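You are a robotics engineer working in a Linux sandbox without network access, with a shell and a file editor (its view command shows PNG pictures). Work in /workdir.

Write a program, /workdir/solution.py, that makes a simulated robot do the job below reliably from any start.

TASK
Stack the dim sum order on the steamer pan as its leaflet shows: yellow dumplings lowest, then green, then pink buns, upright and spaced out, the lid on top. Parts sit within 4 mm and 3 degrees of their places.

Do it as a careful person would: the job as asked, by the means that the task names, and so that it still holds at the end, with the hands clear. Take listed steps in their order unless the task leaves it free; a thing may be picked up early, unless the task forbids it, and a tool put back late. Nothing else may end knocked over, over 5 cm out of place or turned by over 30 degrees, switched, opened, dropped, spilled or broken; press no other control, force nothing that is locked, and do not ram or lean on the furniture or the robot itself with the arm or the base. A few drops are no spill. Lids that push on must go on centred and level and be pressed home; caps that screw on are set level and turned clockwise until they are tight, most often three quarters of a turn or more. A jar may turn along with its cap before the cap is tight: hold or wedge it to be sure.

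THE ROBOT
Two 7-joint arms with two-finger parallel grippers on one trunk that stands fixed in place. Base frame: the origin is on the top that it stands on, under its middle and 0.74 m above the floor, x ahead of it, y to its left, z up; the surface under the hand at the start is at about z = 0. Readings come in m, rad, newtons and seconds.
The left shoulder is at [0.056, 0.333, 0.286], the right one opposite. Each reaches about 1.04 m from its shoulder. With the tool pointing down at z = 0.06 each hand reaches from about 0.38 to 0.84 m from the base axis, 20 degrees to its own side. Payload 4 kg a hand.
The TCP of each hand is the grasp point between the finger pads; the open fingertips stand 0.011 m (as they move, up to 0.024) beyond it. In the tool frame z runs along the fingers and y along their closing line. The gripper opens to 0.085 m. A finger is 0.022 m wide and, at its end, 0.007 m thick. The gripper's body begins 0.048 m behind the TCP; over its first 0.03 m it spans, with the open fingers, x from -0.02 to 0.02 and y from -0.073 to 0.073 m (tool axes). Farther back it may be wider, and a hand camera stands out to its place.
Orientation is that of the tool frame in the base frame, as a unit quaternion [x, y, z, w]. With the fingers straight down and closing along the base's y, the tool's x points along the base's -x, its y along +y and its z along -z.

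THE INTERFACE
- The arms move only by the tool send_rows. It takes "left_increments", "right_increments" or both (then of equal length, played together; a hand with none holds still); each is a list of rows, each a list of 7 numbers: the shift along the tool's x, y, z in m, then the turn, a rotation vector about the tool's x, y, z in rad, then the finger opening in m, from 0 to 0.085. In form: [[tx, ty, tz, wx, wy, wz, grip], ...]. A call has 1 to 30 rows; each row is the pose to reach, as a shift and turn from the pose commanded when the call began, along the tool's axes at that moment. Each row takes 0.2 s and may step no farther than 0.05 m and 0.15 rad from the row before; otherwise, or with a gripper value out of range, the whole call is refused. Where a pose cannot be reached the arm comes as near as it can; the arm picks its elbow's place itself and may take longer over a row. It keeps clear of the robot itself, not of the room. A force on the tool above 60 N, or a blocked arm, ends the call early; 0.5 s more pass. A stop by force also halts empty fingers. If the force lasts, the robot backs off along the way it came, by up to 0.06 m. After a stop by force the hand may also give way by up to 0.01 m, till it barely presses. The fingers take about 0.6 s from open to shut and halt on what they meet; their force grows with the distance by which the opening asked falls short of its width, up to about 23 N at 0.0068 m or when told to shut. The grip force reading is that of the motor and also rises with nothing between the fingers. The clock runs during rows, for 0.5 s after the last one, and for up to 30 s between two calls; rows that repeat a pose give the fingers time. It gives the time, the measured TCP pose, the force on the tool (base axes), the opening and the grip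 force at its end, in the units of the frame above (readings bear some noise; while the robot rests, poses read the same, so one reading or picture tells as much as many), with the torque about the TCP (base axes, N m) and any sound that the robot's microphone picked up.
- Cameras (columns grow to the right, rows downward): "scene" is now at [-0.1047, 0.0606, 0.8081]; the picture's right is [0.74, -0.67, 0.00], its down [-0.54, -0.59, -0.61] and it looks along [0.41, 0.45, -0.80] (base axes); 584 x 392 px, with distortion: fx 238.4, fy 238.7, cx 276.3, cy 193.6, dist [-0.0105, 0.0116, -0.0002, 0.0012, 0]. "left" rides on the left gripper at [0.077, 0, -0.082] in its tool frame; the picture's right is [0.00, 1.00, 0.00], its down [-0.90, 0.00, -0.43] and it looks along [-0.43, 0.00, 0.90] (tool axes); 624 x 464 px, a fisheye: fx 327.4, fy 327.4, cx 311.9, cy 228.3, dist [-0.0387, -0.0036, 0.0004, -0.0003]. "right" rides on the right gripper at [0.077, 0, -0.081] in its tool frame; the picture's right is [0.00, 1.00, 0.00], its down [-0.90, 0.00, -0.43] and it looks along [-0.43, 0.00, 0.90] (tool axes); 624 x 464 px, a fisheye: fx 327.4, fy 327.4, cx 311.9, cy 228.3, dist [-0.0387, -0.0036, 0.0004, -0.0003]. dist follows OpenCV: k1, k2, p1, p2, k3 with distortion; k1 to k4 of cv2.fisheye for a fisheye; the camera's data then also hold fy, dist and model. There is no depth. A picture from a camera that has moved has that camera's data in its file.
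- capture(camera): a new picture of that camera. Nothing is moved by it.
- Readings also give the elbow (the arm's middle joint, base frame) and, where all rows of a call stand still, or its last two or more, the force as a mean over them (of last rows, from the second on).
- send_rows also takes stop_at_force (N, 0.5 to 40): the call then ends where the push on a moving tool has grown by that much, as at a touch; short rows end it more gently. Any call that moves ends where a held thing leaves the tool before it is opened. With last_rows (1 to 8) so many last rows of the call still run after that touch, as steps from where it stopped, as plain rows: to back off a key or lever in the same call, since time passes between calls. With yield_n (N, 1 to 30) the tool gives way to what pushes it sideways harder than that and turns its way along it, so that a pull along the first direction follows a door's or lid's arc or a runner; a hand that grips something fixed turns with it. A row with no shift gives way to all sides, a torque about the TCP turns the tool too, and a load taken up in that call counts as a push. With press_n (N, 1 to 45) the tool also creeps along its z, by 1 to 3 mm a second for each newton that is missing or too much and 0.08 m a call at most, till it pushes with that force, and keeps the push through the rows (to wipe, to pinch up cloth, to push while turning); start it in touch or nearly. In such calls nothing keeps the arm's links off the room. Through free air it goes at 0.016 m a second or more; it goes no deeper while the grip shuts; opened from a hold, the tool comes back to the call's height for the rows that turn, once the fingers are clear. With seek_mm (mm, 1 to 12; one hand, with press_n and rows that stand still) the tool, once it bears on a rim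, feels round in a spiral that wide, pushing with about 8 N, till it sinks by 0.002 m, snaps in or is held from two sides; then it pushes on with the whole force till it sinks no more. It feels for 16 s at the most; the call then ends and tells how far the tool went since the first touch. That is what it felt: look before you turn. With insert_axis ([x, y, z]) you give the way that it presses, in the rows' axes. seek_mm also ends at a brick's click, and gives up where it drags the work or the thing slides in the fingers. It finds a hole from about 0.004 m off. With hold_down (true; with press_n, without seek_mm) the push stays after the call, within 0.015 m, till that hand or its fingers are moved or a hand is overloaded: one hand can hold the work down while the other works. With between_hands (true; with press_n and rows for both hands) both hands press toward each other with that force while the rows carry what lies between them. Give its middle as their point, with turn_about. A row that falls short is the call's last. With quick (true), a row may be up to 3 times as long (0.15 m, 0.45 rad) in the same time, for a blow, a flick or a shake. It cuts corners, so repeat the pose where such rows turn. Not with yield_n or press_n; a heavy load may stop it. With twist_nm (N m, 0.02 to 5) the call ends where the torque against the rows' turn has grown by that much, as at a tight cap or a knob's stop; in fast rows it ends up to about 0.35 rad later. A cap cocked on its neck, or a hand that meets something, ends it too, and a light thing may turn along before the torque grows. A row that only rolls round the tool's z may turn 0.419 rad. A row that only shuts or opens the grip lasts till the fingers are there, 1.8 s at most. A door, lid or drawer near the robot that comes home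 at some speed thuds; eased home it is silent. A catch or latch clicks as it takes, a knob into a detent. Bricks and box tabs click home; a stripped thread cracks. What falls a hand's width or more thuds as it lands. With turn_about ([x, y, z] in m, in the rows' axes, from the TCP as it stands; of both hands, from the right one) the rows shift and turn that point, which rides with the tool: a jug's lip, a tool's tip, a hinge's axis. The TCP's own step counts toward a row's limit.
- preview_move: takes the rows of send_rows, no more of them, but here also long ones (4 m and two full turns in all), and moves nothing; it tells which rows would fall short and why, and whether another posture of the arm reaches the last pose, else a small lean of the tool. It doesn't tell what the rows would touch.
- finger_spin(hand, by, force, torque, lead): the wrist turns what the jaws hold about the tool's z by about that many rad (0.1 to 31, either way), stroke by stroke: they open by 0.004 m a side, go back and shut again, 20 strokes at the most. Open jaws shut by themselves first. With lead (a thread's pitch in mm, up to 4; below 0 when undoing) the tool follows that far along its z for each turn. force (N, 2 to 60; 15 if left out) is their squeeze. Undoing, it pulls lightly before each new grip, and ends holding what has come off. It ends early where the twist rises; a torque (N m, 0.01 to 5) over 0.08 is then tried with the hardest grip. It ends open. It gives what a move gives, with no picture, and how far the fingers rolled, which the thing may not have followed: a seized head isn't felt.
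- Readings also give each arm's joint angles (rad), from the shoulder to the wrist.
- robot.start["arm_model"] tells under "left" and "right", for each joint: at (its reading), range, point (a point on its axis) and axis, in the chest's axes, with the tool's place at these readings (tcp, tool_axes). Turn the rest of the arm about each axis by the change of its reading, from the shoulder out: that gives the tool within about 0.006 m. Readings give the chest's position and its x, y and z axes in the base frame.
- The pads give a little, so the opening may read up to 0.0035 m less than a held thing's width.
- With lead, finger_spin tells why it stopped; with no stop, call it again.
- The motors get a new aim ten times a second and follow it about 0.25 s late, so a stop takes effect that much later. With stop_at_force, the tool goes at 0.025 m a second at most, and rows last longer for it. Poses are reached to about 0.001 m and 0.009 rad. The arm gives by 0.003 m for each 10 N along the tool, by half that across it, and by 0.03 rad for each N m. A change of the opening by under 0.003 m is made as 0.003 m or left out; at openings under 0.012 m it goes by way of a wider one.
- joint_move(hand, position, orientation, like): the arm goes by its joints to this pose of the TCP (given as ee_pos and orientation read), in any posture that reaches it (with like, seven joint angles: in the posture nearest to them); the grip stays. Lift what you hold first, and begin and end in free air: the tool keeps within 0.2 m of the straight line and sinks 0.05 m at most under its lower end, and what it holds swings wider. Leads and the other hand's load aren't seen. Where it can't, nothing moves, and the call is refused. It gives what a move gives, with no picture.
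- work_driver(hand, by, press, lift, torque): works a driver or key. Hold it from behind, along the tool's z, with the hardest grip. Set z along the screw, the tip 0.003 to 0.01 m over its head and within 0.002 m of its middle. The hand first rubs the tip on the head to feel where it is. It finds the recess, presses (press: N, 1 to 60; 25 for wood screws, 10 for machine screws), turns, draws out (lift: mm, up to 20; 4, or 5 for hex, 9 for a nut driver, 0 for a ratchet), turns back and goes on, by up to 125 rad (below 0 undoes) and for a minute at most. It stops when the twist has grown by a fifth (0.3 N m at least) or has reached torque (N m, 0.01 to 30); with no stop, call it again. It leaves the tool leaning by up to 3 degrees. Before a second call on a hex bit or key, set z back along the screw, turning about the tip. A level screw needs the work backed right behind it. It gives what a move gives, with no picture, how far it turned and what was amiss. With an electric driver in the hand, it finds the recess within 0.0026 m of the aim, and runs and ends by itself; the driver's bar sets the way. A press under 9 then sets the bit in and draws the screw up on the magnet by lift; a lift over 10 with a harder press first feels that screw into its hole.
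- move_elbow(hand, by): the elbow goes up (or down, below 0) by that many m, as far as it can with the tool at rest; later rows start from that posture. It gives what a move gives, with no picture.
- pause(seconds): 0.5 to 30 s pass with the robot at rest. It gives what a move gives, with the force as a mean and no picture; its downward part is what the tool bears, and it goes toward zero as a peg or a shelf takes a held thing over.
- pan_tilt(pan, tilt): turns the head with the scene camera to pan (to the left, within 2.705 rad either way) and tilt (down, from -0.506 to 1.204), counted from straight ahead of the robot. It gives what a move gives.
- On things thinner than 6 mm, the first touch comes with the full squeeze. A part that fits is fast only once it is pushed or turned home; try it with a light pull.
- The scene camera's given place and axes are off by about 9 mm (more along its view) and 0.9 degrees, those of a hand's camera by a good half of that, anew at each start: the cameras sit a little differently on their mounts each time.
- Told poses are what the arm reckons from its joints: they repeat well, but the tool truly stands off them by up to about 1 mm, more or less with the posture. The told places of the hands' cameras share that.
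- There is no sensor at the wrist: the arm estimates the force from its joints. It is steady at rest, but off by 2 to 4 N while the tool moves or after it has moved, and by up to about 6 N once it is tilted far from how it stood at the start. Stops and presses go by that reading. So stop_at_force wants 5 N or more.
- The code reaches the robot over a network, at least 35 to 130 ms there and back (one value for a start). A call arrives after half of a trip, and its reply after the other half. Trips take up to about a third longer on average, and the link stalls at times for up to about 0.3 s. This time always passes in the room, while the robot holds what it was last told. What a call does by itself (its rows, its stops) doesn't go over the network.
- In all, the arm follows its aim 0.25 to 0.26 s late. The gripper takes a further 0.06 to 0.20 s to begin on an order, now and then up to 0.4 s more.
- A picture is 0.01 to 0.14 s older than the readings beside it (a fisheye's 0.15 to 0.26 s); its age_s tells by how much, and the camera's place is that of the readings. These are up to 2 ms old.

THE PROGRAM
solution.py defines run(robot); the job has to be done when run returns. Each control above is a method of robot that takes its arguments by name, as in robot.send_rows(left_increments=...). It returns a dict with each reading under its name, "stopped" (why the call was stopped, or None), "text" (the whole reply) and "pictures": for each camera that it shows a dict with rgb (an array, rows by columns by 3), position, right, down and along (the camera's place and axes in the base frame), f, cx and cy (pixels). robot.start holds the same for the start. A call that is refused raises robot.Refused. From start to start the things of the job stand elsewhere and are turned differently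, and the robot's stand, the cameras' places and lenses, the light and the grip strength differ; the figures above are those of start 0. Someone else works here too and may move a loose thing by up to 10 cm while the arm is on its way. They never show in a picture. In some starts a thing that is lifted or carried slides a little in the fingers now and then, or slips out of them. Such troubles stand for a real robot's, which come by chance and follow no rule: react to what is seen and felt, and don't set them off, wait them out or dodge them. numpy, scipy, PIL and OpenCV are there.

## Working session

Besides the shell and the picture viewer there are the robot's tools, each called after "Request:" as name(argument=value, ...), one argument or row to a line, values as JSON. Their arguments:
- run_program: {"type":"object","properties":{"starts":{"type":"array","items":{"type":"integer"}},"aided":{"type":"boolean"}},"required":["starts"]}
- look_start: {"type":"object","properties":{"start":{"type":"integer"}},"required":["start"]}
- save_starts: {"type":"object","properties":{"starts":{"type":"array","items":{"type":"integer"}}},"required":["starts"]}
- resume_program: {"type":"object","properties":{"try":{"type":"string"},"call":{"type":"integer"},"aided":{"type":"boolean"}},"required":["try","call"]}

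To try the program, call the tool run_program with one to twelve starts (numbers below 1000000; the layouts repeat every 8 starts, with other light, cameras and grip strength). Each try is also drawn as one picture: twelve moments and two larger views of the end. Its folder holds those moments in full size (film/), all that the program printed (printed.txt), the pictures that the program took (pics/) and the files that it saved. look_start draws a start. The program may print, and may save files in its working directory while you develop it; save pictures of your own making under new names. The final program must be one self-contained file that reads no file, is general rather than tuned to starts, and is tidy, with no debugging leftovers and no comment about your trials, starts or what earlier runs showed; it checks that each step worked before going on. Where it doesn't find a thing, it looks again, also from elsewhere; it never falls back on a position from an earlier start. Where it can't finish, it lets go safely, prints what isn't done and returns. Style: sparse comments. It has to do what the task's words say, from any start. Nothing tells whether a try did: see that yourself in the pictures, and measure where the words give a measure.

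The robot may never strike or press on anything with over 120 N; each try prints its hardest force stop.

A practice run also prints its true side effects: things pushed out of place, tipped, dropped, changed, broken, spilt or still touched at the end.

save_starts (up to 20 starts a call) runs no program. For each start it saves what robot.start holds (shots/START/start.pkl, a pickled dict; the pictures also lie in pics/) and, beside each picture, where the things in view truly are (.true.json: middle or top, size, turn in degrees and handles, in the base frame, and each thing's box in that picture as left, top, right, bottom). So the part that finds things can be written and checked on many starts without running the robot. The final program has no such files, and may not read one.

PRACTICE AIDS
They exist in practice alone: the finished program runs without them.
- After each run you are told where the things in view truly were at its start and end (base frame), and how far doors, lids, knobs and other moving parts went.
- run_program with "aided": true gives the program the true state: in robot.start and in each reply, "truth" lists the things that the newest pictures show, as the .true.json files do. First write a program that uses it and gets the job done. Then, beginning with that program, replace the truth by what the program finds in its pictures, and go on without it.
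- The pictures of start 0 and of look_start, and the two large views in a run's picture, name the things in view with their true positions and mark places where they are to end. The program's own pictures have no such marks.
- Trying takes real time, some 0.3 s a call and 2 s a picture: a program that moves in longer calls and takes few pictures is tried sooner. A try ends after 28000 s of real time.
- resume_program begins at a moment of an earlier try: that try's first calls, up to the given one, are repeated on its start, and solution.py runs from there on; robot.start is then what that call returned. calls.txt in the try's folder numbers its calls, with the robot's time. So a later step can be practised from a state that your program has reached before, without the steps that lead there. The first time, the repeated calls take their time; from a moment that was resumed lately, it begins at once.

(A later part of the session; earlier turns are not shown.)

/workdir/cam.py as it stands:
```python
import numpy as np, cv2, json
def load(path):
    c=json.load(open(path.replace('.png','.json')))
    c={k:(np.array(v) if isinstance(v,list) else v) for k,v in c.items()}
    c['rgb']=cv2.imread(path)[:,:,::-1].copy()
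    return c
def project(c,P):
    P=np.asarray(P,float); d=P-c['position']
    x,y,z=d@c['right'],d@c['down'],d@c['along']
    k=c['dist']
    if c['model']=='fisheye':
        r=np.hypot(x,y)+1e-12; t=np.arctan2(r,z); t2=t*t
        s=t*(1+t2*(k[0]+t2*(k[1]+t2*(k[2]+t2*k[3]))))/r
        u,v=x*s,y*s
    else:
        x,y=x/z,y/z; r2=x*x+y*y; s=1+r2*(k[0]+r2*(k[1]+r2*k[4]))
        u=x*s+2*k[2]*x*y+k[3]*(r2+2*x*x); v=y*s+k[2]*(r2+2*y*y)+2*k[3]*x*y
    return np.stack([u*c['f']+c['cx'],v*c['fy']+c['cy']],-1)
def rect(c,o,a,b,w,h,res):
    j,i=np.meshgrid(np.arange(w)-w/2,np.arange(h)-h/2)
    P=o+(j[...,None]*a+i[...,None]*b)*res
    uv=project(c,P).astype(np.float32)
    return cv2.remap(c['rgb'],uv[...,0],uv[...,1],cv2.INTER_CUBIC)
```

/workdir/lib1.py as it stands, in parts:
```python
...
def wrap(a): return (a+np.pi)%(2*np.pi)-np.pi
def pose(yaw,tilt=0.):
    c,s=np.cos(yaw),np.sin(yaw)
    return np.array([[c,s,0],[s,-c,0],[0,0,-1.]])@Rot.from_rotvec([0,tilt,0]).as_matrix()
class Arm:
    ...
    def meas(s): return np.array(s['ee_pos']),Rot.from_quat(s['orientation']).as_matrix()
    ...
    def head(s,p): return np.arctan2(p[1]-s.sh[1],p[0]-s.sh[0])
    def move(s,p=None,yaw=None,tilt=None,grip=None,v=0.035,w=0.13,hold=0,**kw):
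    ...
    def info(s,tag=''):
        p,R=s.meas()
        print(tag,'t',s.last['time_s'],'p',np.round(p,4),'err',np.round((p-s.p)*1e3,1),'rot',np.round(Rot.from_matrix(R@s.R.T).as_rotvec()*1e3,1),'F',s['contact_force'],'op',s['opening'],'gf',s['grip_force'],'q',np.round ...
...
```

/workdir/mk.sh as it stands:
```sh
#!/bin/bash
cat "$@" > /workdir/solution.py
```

View /workdir/v/b.png

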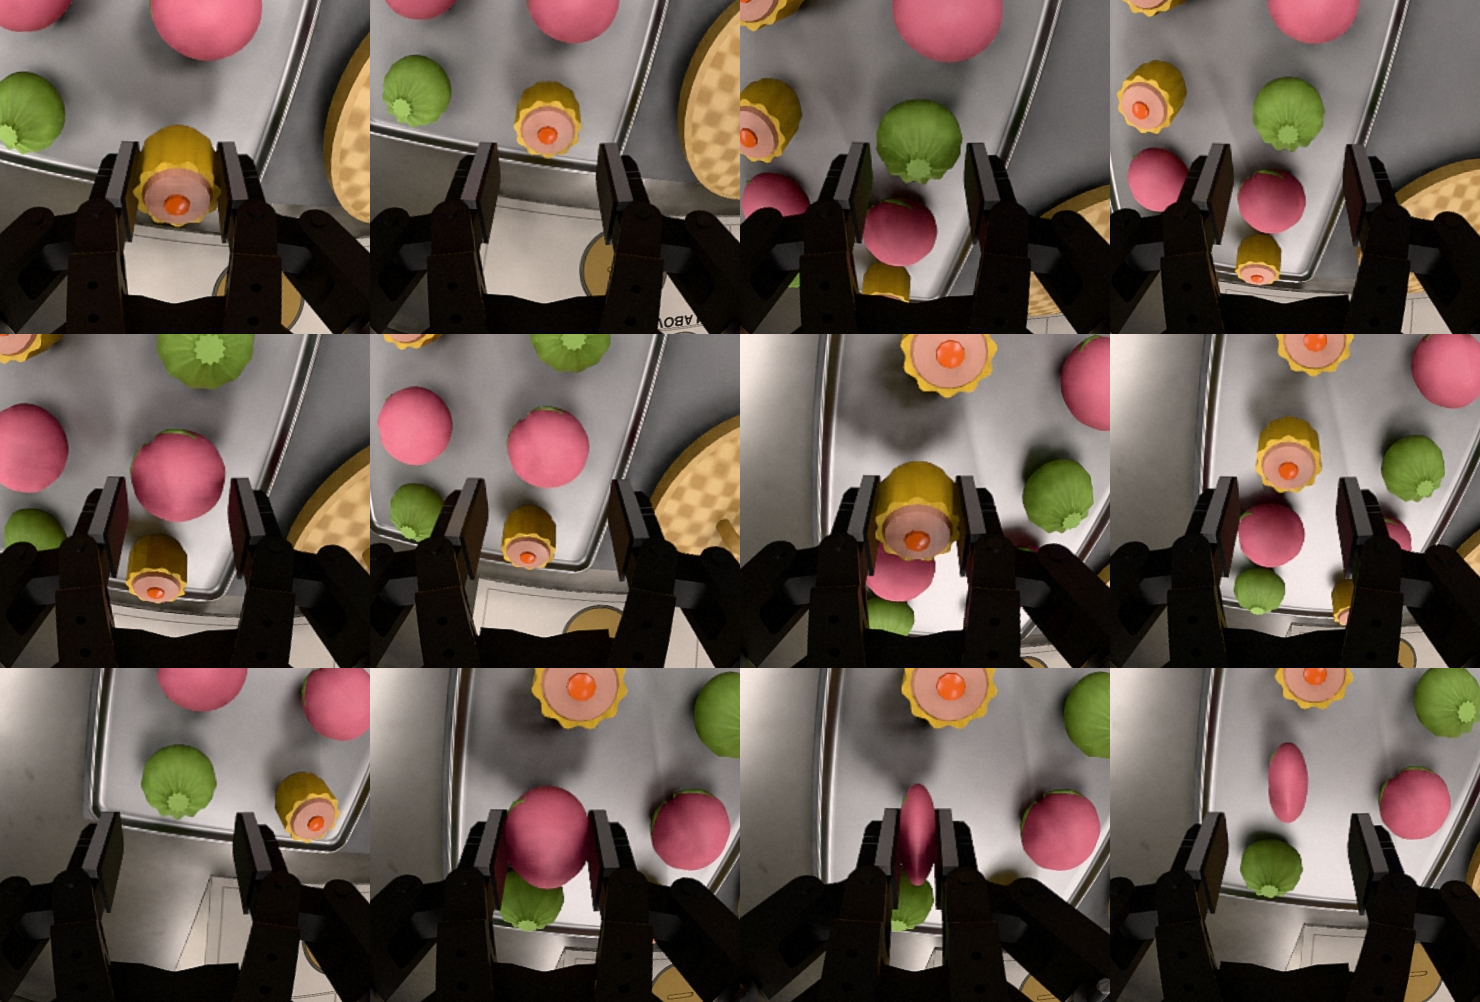

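```bash
cd /workdir; python3 - <<'E'
from cam import *
d='runs/005_start3/pics/'
X=np.array([1.,0,0]);Y=np.array([0,1.,0])
ims=[]
for k,p in [('028',[0.432,0.379,0.068]),('036',[0.432,0.379,0.068]),('021',[0.466,0.581,0.04]),('023',[0.596,0.461,0.052]),('054',[0.596,0.461,0.101]),('007',[0.55,0.75,0.03])]:
    c=load(d+k+'_left.png')
    ims.append(rect(c,np.array(p),X,-Y,500,500,0.0004)[:,:,::-1])
cv2.imwrite('v/a.png',np.vstack([np.hstack(ims[:3]),np.hstack(ims[3:])]))
E
```

```text
(no output)
```

View /workdir/v/a.png

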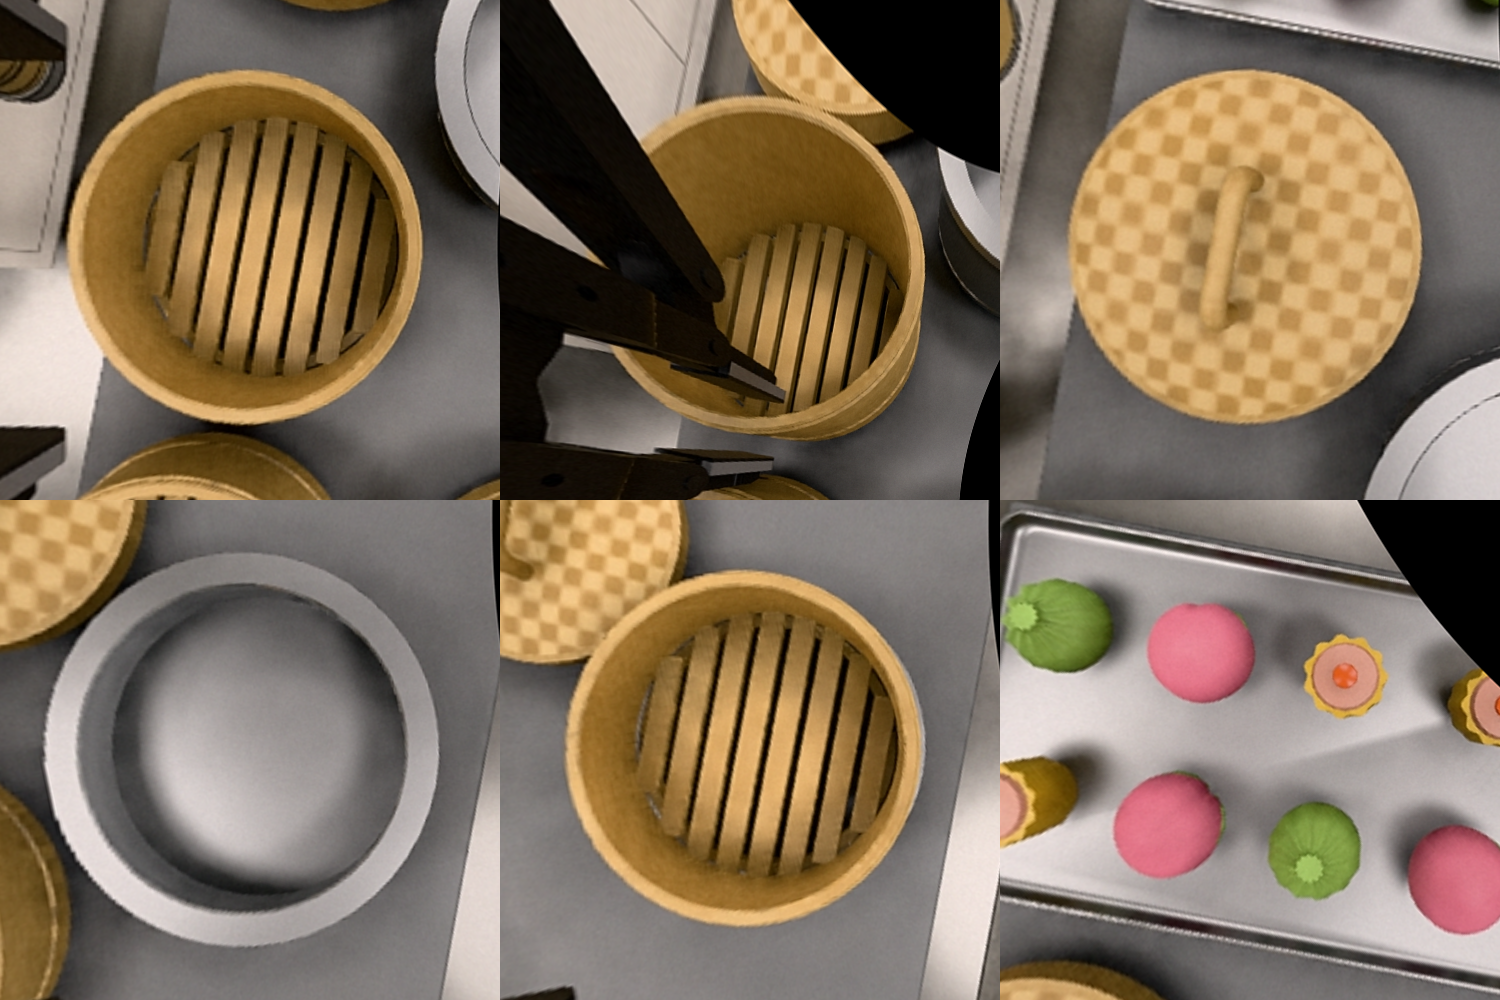

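```bash
cd /workdir; python3 - <<'E'
from cam import *
import pickle
def balance(rgb):
    f=rgb.reshape(-1,3)[::7].astype(np.float32)
    f=f[(f.max(1)<245)&(f.min(1)>45)]
    l=np.log(f); l-=l.mean(1,keepdims=True)
    m=np.median(l,0)
    for _ in range(4):
        k=np.abs(l-m).max(1)<0.08
        m=np.median(l[k],0)
    return np.exp(m)
ims=[]
for n in [0,1,3,4,5,6,7,8,9,10,11,12,13,14,15]:
    s=pickle.load(open(f'shots/{n}/start.pkl','rb'))
    out=''
    for cn in ['left','scene']:
        c=s['pictures'][cn]; g=balance(c['rgb']); im=c['rgb']/g
        out+=f' | {cn} {np.round(g,2)}'
        th=json.load(open(f'shots/{n}/pics/000_{cn}.true.json'))['things']
        for nm in ['pork','chive','peach','lid'] if cn=='left' else ['lid']:
            v=[]
            for t in th:
                if nm in t['name']:
                    u=np.round(project(c,t['centre'])).astype(int)
                    if 2<u[0]<620 and 2<u[1]<(460 if cn=='left' else 390): v.append(im[u[1]-2:u[1]+3,u[0]-2:u[0]+3].mean((0,1)))
            if v: out+=f' {nm} {np.median(v,0).astype(int)}'
    print(n,out)
    ims.append(cv2.resize(s['pictures']['left']['rgb'][:,:,::-1],None,fx=.6,fy=.6,interpolation=cv2.INTER_AREA))
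ims.append(ims[0]*0)
cv2.imwrite('v/b.png',np.vstack([np.hstack(ims[i:i+4]) for i in range(0,len(ims),4)]))
E
```

```text
0  | left [1.05 1.02 0.94] pork [143 115  45] chive [131 167  86] peach [206 124 147] lid [192 165 117] | scene [1.05 1.02 0.93] lid [182 154 106]
1  | left [1.03 1.02 0.95] pork [113  89  25] chive [125 159  81] peach [198 120 142] lid [172 144  95] | scene [1.05 1.02 0.93] lid [184 155 101]
3  | left [1.07 1.   0.93] pork [186 149  89] chive [134 170  85] peach [219 130 156] lid [170 138  85] | scene [1.01 1.02 0.96] lid [198 164 105]
4  | left [1.06 1.01 0.93] pork [215 155 141] chive [150 187 110] peach [227 142 167] lid [218 186 128] | scene [1.03 1.02 0.94] lid [218 186 129]
5  | left [1.05 1.   0.96] pork [146 115  95] chive [162 200 110] peach [243 167 200] lid [242 254 263] | scene [1.06 1.02 0.92] lid [201 199 198]
6  | left [1.06 1.01 0.93] pork [232 188 161] chive [157 197 108] peach [239 155 186] lid [192 164 115] | scene [1.   1.02 0.98] lid [213 185 140]
7  | left [1.02 1.02 0.96] pork [105  81   9] chive [110 139  60] peach [202 108 133] lid [204 172 114] | scene [1.03 1.02 0.95] lid [187 157 103]
8  | left [1.05 1.02 0.94] pork [243 236 197] chive [217 248 151] peach [243 206 249] lid [242 243 171] | scene [1.01 1.03 0.96] lid [202 169 113]
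9  | left [1.04 1.02 0.94] pork [113  86  13] chive [115 148  66] peach [216 117 144] lid [186 161 109] | scene [1.06 1.02 0.93] lid [180 150  95]
10  | left [1.04 1.01 0.95] pork [91 73 11] chive [ 82 105  40] peach [168  85 106] lid [151 129  85] | scene [1.03 1.02 0.95] lid [157 131  85]
11  | left [1.05 1.02 0.93] pork [130 105  12] chive [140 179  89] peach [234 135 167] lid [218 190 135] | scene [1.05 1.02 0.94] lid [196 167 116]
12  | left [1.08 1.03 0.89] pork [154 120  27] chive [145 171  92] peach [137 133 130] lid [27 22  9] | scene [1.09 1.03 0.89] lid [178 150  98]
13  | left [1.1  1.03 0.88] pork [154 123  26] chive [148 182  98] peach [231 153 185] lid [231 236 247] | scene [1.09 1.02 0.9 ] lid [203 202 201]
14  | left [1.03 1.02 0.95] pork [186 148  89] chive [ 92 114  55] peach [237 145 175] lid [181 152  98] | scene [1.03 1.03 0.94] lid [218 185 129]
15  | left [1.08 1.01 0.91] pork [94 72  7] chive [ 99 125  53] peach [189 106 129] lid [177 150  98] | scene [1.05 1.03 0.93] lid [221 189 133]
```

View /workdir/v/b.png

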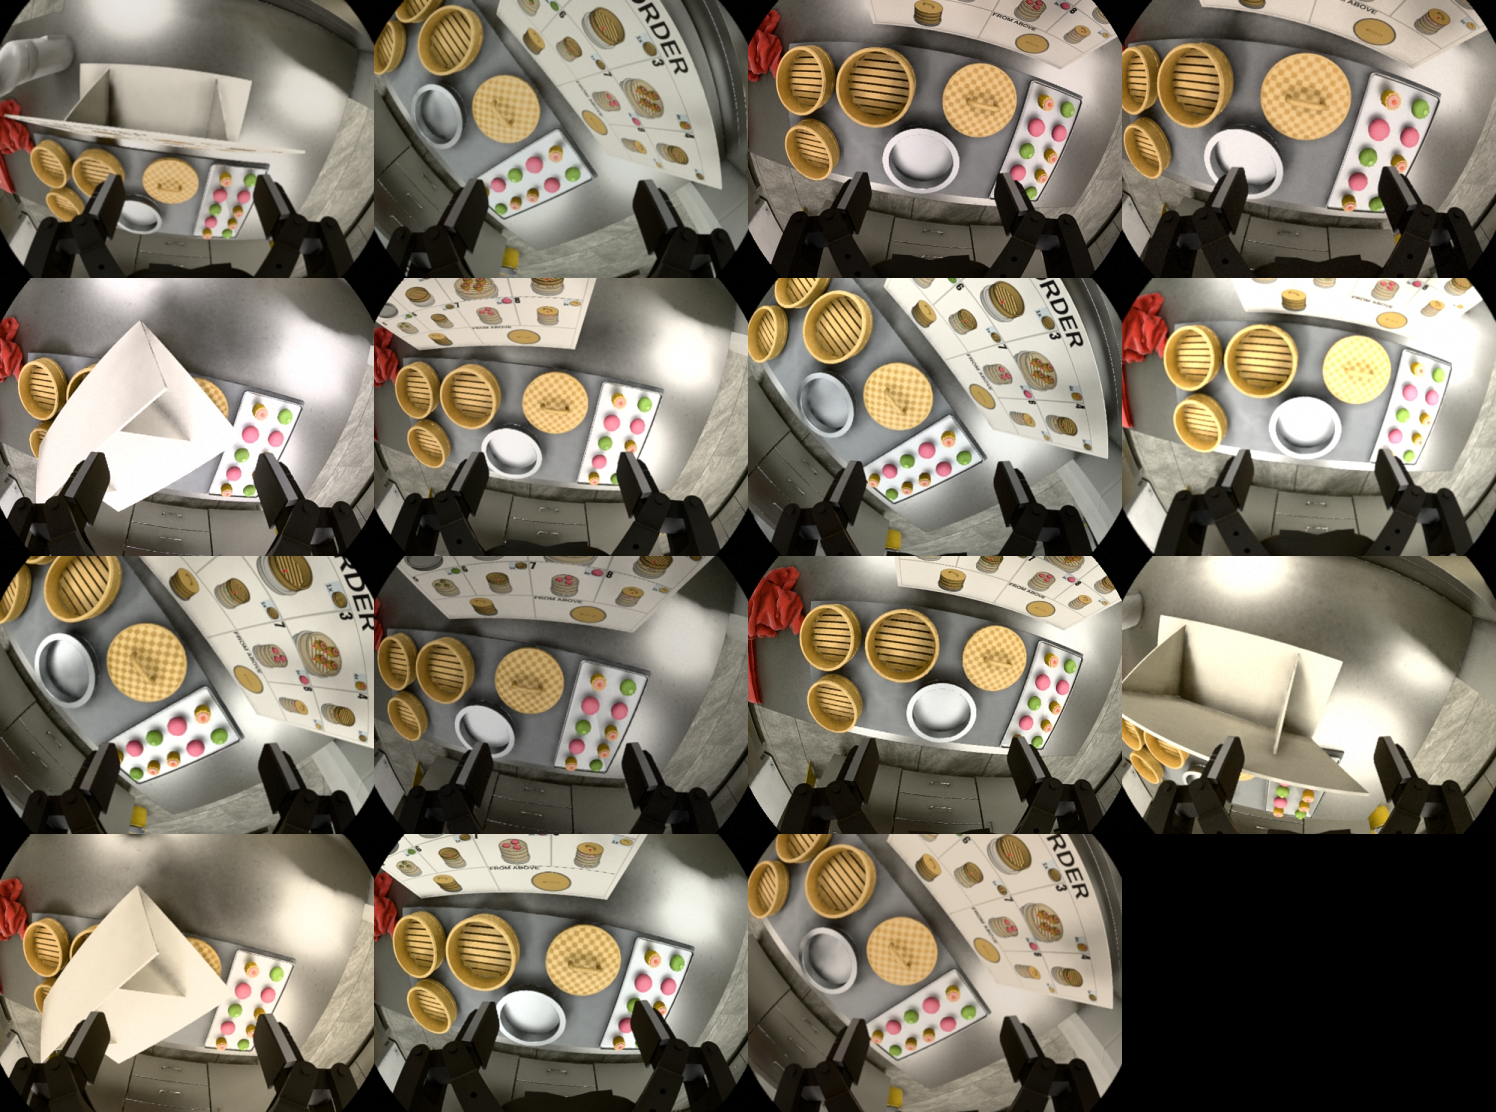

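Request:
save_starts(
  starts=[16,17,18,19,20,21,22,23,24,25,26,27,28,29,30,31,32,33,34,35],
)

```text
shots/16: start.pkl, pics/000_scene.true.json, pics/000_right.true.json, pics/000_left.true.json
shots/17: start.pkl, pics/000_scene.true.json, pics/000_right.true.json, pics/000_left.true.json
shots/18: start.pkl, pics/000_scene.true.json, pics/000_right.true.json, pics/000_left.true.json
shots/19: start.pkl, pics/000_scene.true.json, pics/000_right.true.json, pics/000_left.true.json
shots/20: start.pkl, pics/000_scene.true.json, pics/000_right.true.json, pics/000_left.true.json
shots/21: start.pkl, pics/000_scene.true.json, pics/000_right.true.json, pics/000_left.true.json
shots/22: start.pkl, pics/000_scene.true.json, pics/000_right.true.json, pics/000_left.true.json
shots/23: start.pkl, pics/000_scene.true.json, pics/000_right.true.json, pics/000_left.true.json
shots/24: start.pkl, pics/000_scene.true.json, pics/000_right.true.json, pics/000_left.true.json
shots/25: start.pkl, pics/000_scene.true.json, pics/000_right.true.json, pics/000_left.true.json
shots/26: start.pkl, pics/000_scene.true.json, pics/000_right.true.json, pics/000_left.true.json
shots/27: start.pkl, pics/000_scene.true.json, pics/000_right.true.json, pics/000_left.true.json
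shots/28: start.pkl, pics/000_scene.true.json, pics/000_right.true.json, pics/000_left.true.json
shots/29: start.pkl, pics/000_scene.true.json, pics/000_right.true.json, pics/000_left.true.json
shots/30: start.pkl, pics/000_scene.true.json, pics/000_right.true.json, pics/000_left.true.json
shots/31: start.pkl, pics/000_scene.true.json, pics/000_right.true.json, pics/000_left.true.json
shots/32: start.pkl, pics/000_scene.true.json, pics/000_right.true.json, pics/000_left.true.json
shots/33: start.pkl, pics/000_scene.true.json, pics/000_right.true.json, pics/000_left.true.json
shots/34: start.pkl, pics/000_scene.true.json, pics/000_right.true.json, pics/000_left.true.json
shots/35: start.pkl, pics/000_scene.true.json, pics/000_right.true.json, pics/000_left.true.json
```

```bash
cd /workdir; python3 - <<'E'
from cam import *
import pickle
ims=[]
for n in range(16,36):
    s=pickle.load(open(f'shots/{n}/start.pkl','rb'))
    im=cv2.resize(s['pictures']['left']['rgb'][:,:,::-1],None,fx=.5,fy=.5,interpolation=cv2.INTER_AREA)
    cv2.putText(im,str(n),(3,20),0,.7,(0,255,255),2); ims.append(im)
    lf=[t for c in ['scene','left','right'] for t in json.load(open(f'shots/{n}/pics/000_{c}.true.json'))['things'] if 'leaflet' in t['name']]
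    print(n,s['left_ee_pos'],s['right_ee_pos'],[(t['centre'],t['yaw'],t['tilt']) for t in lf[:1]])
cv2.imwrite('v/b.png',np.vstack([np.hstack(ims[i:i+5]) for i in range(0,len(ims),5)]))
E
```

```text
16 [0.1705, 0.6621, 0.3128] [0.3748, 0.0325, 0.2605] [([0.221, 0.59, 0.133], 82.0, 0)]
17 [0.347, 0.145, 0.3648] [0.4991, -0.3353, 0.2442] [([0.338, 0.31, 0.133], 37.0, 0)]
18 [0.3947, 0.4871, 0.3189] [0.4989, -0.3352, 0.2442] [([0.256, 0.579, 0.133], 84.0, 0)]
19 [0.3841, 0.4281, 0.3611] [0.3692, 0.074, 0.3638] [([0.248, 0.59, 0.133], 79.0, 0)]
20 [0.4409, 0.5543, 0.3233] [0.3736, 0.044, 0.2854] [([0.259, 0.617, 0.133], 72.0, 0)]
21 [0.4973, 0.5215, 0.2758] [0.374, 0.0436, 0.282] [([0.564, 0.353, 0.089], 130.0, 120)]
22 [0.4923, 0.5513, 0.295] [0.4987, -0.3355, 0.244] []
23 [0.413, 0.2015, 0.2845] [0.4989, -0.3351, 0.2853] [([0.338, 0.308, 0.133], 37.0, 0)]
24 [0.2061, 0.7814, 0.2787] [0.3697, 0.0708, 0.35] [([0.221, 0.59, 0.133], 82.0, 0)]
25 [0.4, 0.2278, 0.3578] [0.499, -0.3354, 0.2442] [([0.338, 0.31, 0.133], 37.0, 0)]
26 [0.4017, 0.4186, 0.353] [0.4995, -0.3363, 0.2442] []
27 [0.401, 0.4823, 0.3413] [0.3708, 0.0632, 0.3409] [([0.248, 0.59, 0.133], 79.0, 0)]
28 [0.3852, 0.46, 0.363] [0.3729, 0.0515, 0.3004] [([0.259, 0.617, 0.133], 72.0, 0)]
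29 [0.4158, 0.5145, 0.2714] [0.3754, 0.0229, 0.3325] [([0.564, 0.353, 0.089], 130.0, 120)]
30 [0.4329, 0.5415, 0.3489] [0.4991, -0.3353, 0.2441] []
31 [0.4959, 0.2229, 0.3095] [0.4994, -0.3354, 0.2444] [([0.338, 0.308, 0.133], 37.0, 0)]
32 [0.1708, 0.662, 0.3295] [0.3754, 0.0247, 0.3019] [([0.221, 0.59, 0.133], 82.0, 0)]
33 [0.505, 0.2013, 0.273] [0.4987, -0.335, 0.2729] [([0.338, 0.31, 0.133], 37.0, 0)]
34 [0.4159, 0.5811, 0.3536] [0.4988, -0.3362, 0.2443] []
35 [0.4115, 0.5116, 0.3329] [0.3752, 0.0286, 0.3395] [([0.248, 0.59, 0.133], 79.0, 0)]
```

View /workdir/v/b.png

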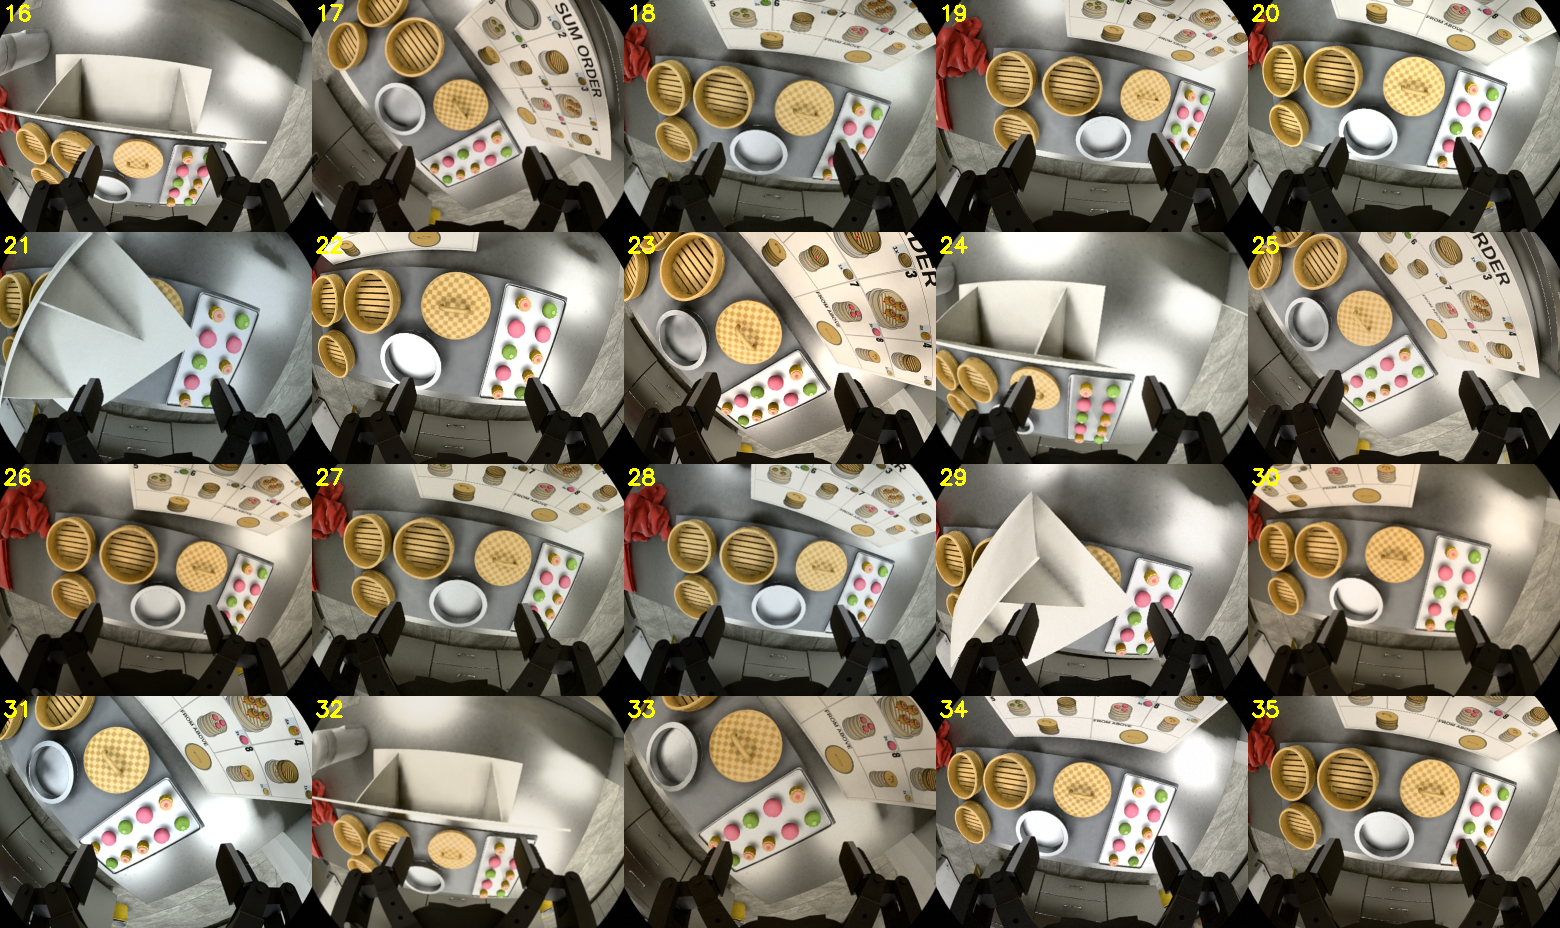

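```bash
cd /workdir; cat > e5.py <<'E'
def run(robot):
    L=Arm(robot,'left'); Rr=Arm(robot,'right')
    log=[]
    Rr.move([Rr.p[0],Rr.p[1],0.35]); pk=np.array([0.40,-0.57,0.35]); Rr.move(pk,yaw=Rr.head(pk)-2.0); Rr.info('R')
    L.move([L.p[0],L.p[1],0.35])
    T={}
    def shot(tag):
        r=robot.capture(camera='left'); c=r['pictures']['left']
        log.append((tag,{k:v for k,v in c.items()},r['truth'],L.meas(),L['opening'])); T['t']=r['truth']; return r
    def ts(name): return [np.array(t['centre']) for t in T['t'] if name in t['name']]
    SH=np.array([.056,.333,.286])
    def reach(p,yaw,tilt): return np.linalg.norm(p-0.3095*pose(yaw,tilt)[:,2]-SH)
    def view(t,h,yaw,tag):
        for tilt in np.arange(0,.6,.05):
            R=pose(yaw,tilt); ax=np.array([np.cos(yaw),np.sin(yaw),0])*min(0,-.25+tilt)+[0,0,-1]
            p=np.array(t)-ax*h-R@np.array([.077,0,-.082])
            if reach(p,yaw,tilt)<.715: break
        L.move(p,yaw,tilt,hold=2); return shot(tag)
    T['t']=robot.start['truth']
    by=np.radians([t['yaw'] for t in T['t'] if 'basket' in t['name']][0]); ex=np.array([np.cos(by),np.sin(by),0]); ey=np.array([-ex[1],ex[0],0])
    B=sorted(ts('basket'),key=lambda b:-b@ex); b0=B[0]
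    pan=b0+ex*0.109-ey*0.147; pan[2]=0.052
    lid=b0+ex*0.205; lid[2]=.04
    tray=b0+ex*0.387-ey*0.089; tray[2]=.03
    food={k:[] for k in ['pork','chive','peach']}
    mid=b0+ex*.1-ey*.08; mid[2]=.05
    view(mid,.38,by-np.pi/2,'over')
    h0=L.head(tray)
    for dy,h in [(0,.17),(1.4,.22),(-1.2,.22),(-2.3,.2),(0,.28)]:
        view(tray-0.04*np.array([np.cos(h0),np.sin(h0),0]),h,h0+dy,'tray')
        for k in food:
            if len(ts(k))>len(food[k]): food[k]=ts(k)
    view(lid,.2,by,'lid'); view(pan,.2,by-np.pi/2,'pan')
    def nearest(name,p,r=0.12):
        c=[t for t in ts(name) if np.linalg.norm((t-p)[:2])<r]
        return min(c,key=lambda t:np.linalg.norm((t-p)[:2])) if c else np.array(p)
    def state(name,p): return [(t['centre'],t['yaw'],t['tilt']) for t in T['t'] if name in t['name'] and np.linalg.norm((t['centre']-p)[:2])<0.08]
    pan[:2]=nearest('pan',pan)[:2]
    top=0.052
    for b,(kind,D,angs) in zip(B,[('pork',.033,[45,135,225,315]),('chive',.039,[90,210,330]),('peach',.043,[90,210,330])]):
        to=mid-b; a=np.arctan2(to[1],to[0])
        yaw=min([a+np.pi/2,a-np.pi/2],key=lambda y:abs(wrap(y-L.head(b)))+abs(wrap(y-L.head(pan))))
        L.move([L.p[0],L.p[1],max(L.p[2],top+.05)])
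        view([b[0],b[1],.068],.22,yaw,'basket'); b=nearest('basket',b); off=np.array([np.cos(a),np.sin(a),0])*0.0703
        g=b+off
        L.move([g[0],g[1],0.11],grip=0.03); L.move([g[0],g[1],0.066],v=0.02,hold=1); shot('b_down')
        L.move(grip=0.0,hold=3); shot('b_shut')
        L.move([g[0],g[1],top+0.056+0.025],v=0.02,hold=2); shot('b_lift'); print('lift',L['opening'],state('basket',b))
        g=pan+off
        L.move([g[0],g[1],L.p[2]],hold=2); shot('b_carry'); print('carry',L['opening'],state('basket',pan))
        L.move([g[0],g[1],top+0.056],v=0.01); L.move([g[0],g[1],top+0.043],v=0.002,stop_at_force=6); L.info('touch')
        L.move(grip=0.02,hold=2); top+=0.049
        L.move([g[0],g[1],top+.05]); L.move(grip=0.085)
        view([pan[0],pan[1],top],.2,yaw,'stack'); print('stack',state('basket',pan))
        for f,an in zip(sorted(food[kind],key=lambda f:np.linalg.norm(f-SH)),angs):
            yaw=L.head(f)
            for tilt in np.arange(0,.6,.05):
                R=pose(yaw,tilt)
                if reach(f+[0,0,.05],yaw,tilt)<.715: break
            def tcp(f,floor): 
                tip=floor+0.004+0.011*np.sin(tilt); s=(f[2]-tip)/np.cos(tilt)
                return f+R[:,2]*(s-0.023)
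            g=tcp(f,.016)
            L.move([*(g-R[:,2]*.06)[:2],L.p[2]-0.03],yaw,tilt,grip=D+.01)
            L.move(g-R[:,2]*.06,hold=2); shot('f_pre'); f=nearest(kind,f,.05); g=tcp(f,.016)
            L.move(g,v=.015,hold=2); shot('f_down')
            L.move(grip=D-.005,hold=3); gf=L['grip_force']
            L.move(g+[0,0,.05],v=.02,hold=2); shot('f_lift'); print(kind,round(tilt,2),gf,L['opening'],L['grip_force'],f,state(kind,f)[:3])
            a=by+np.radians(an); t=pan+0.0343*np.array([np.cos(a),np.sin(a),0]); t[2]=top-0.056+0.014+f[2]-0.016
            y2=a+np.pi if (tilt==0 and abs(wrap(a+np.pi-L.head(pan)))<2.6) else a
            if abs(wrap(y2-L.head(pan)))>2.8: y2=L.head(pan)+2.8*np.sign(wrap(y2-L.head(pan)))
            g2=t+pose(y2,tilt)@R.T@(g-f)
            L.move([g[0],g[1],top+.045]); L.move([g2[0],g2[1],top+.045],y2,hold=2); shot('f_carry'); print('   carry',state(kind,t),np.round(t,4))
            L.move(g2,v=.012,hold=2); shot('f_set'); print('   set',L['contact_force'],state(kind,t))
            L.move(grip=D+.006,hold=2); L.move([g2[0],g2[1],top+.045],v=.02); L.move(grip=.085)
            view([pan[0],pan[1],top],.2,L.head(pan),'f_check'); print('   done',state(kind,t))
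    L.move([lid[0],lid[1],top+.06],by); view(lid,.24,by,'lid'); lid=nearest('lid',lid)
    L.move([lid[0],lid[1],.12],grip=.04); L.move([lid[0],lid[1],.075],v=.02,hold=1); shot('l_down')
    L.move(grip=0,hold=3); shot('l_shut'); L.move([lid[0],lid[1],top+.09],v=.025,hold=2); shot('l_lift'); print('lid',L['opening'],state('lid',lid))
    L.move([pan[0],pan[1],top+.09],hold=2); shot('l_carry'); L.move([pan[0],pan[1],top+.066]); L.move([pan[0],pan[1],top+.05],v=.002,stop_at_force=6); L.info('touch')
    L.move(grip=.04,hold=2); L.move(L.p+[0,0,.06]); L.move(grip=.085); view([pan[0],pan[1],top+.02],.2,by,'l_check'); print('lid',state('lid',pan),state('basket',pan),state('pan',pan))
    pickle.dump(log,open('log.pkl','wb'))
E
./mk.sh lib1.py e5.py
```

```text
(no output)
```

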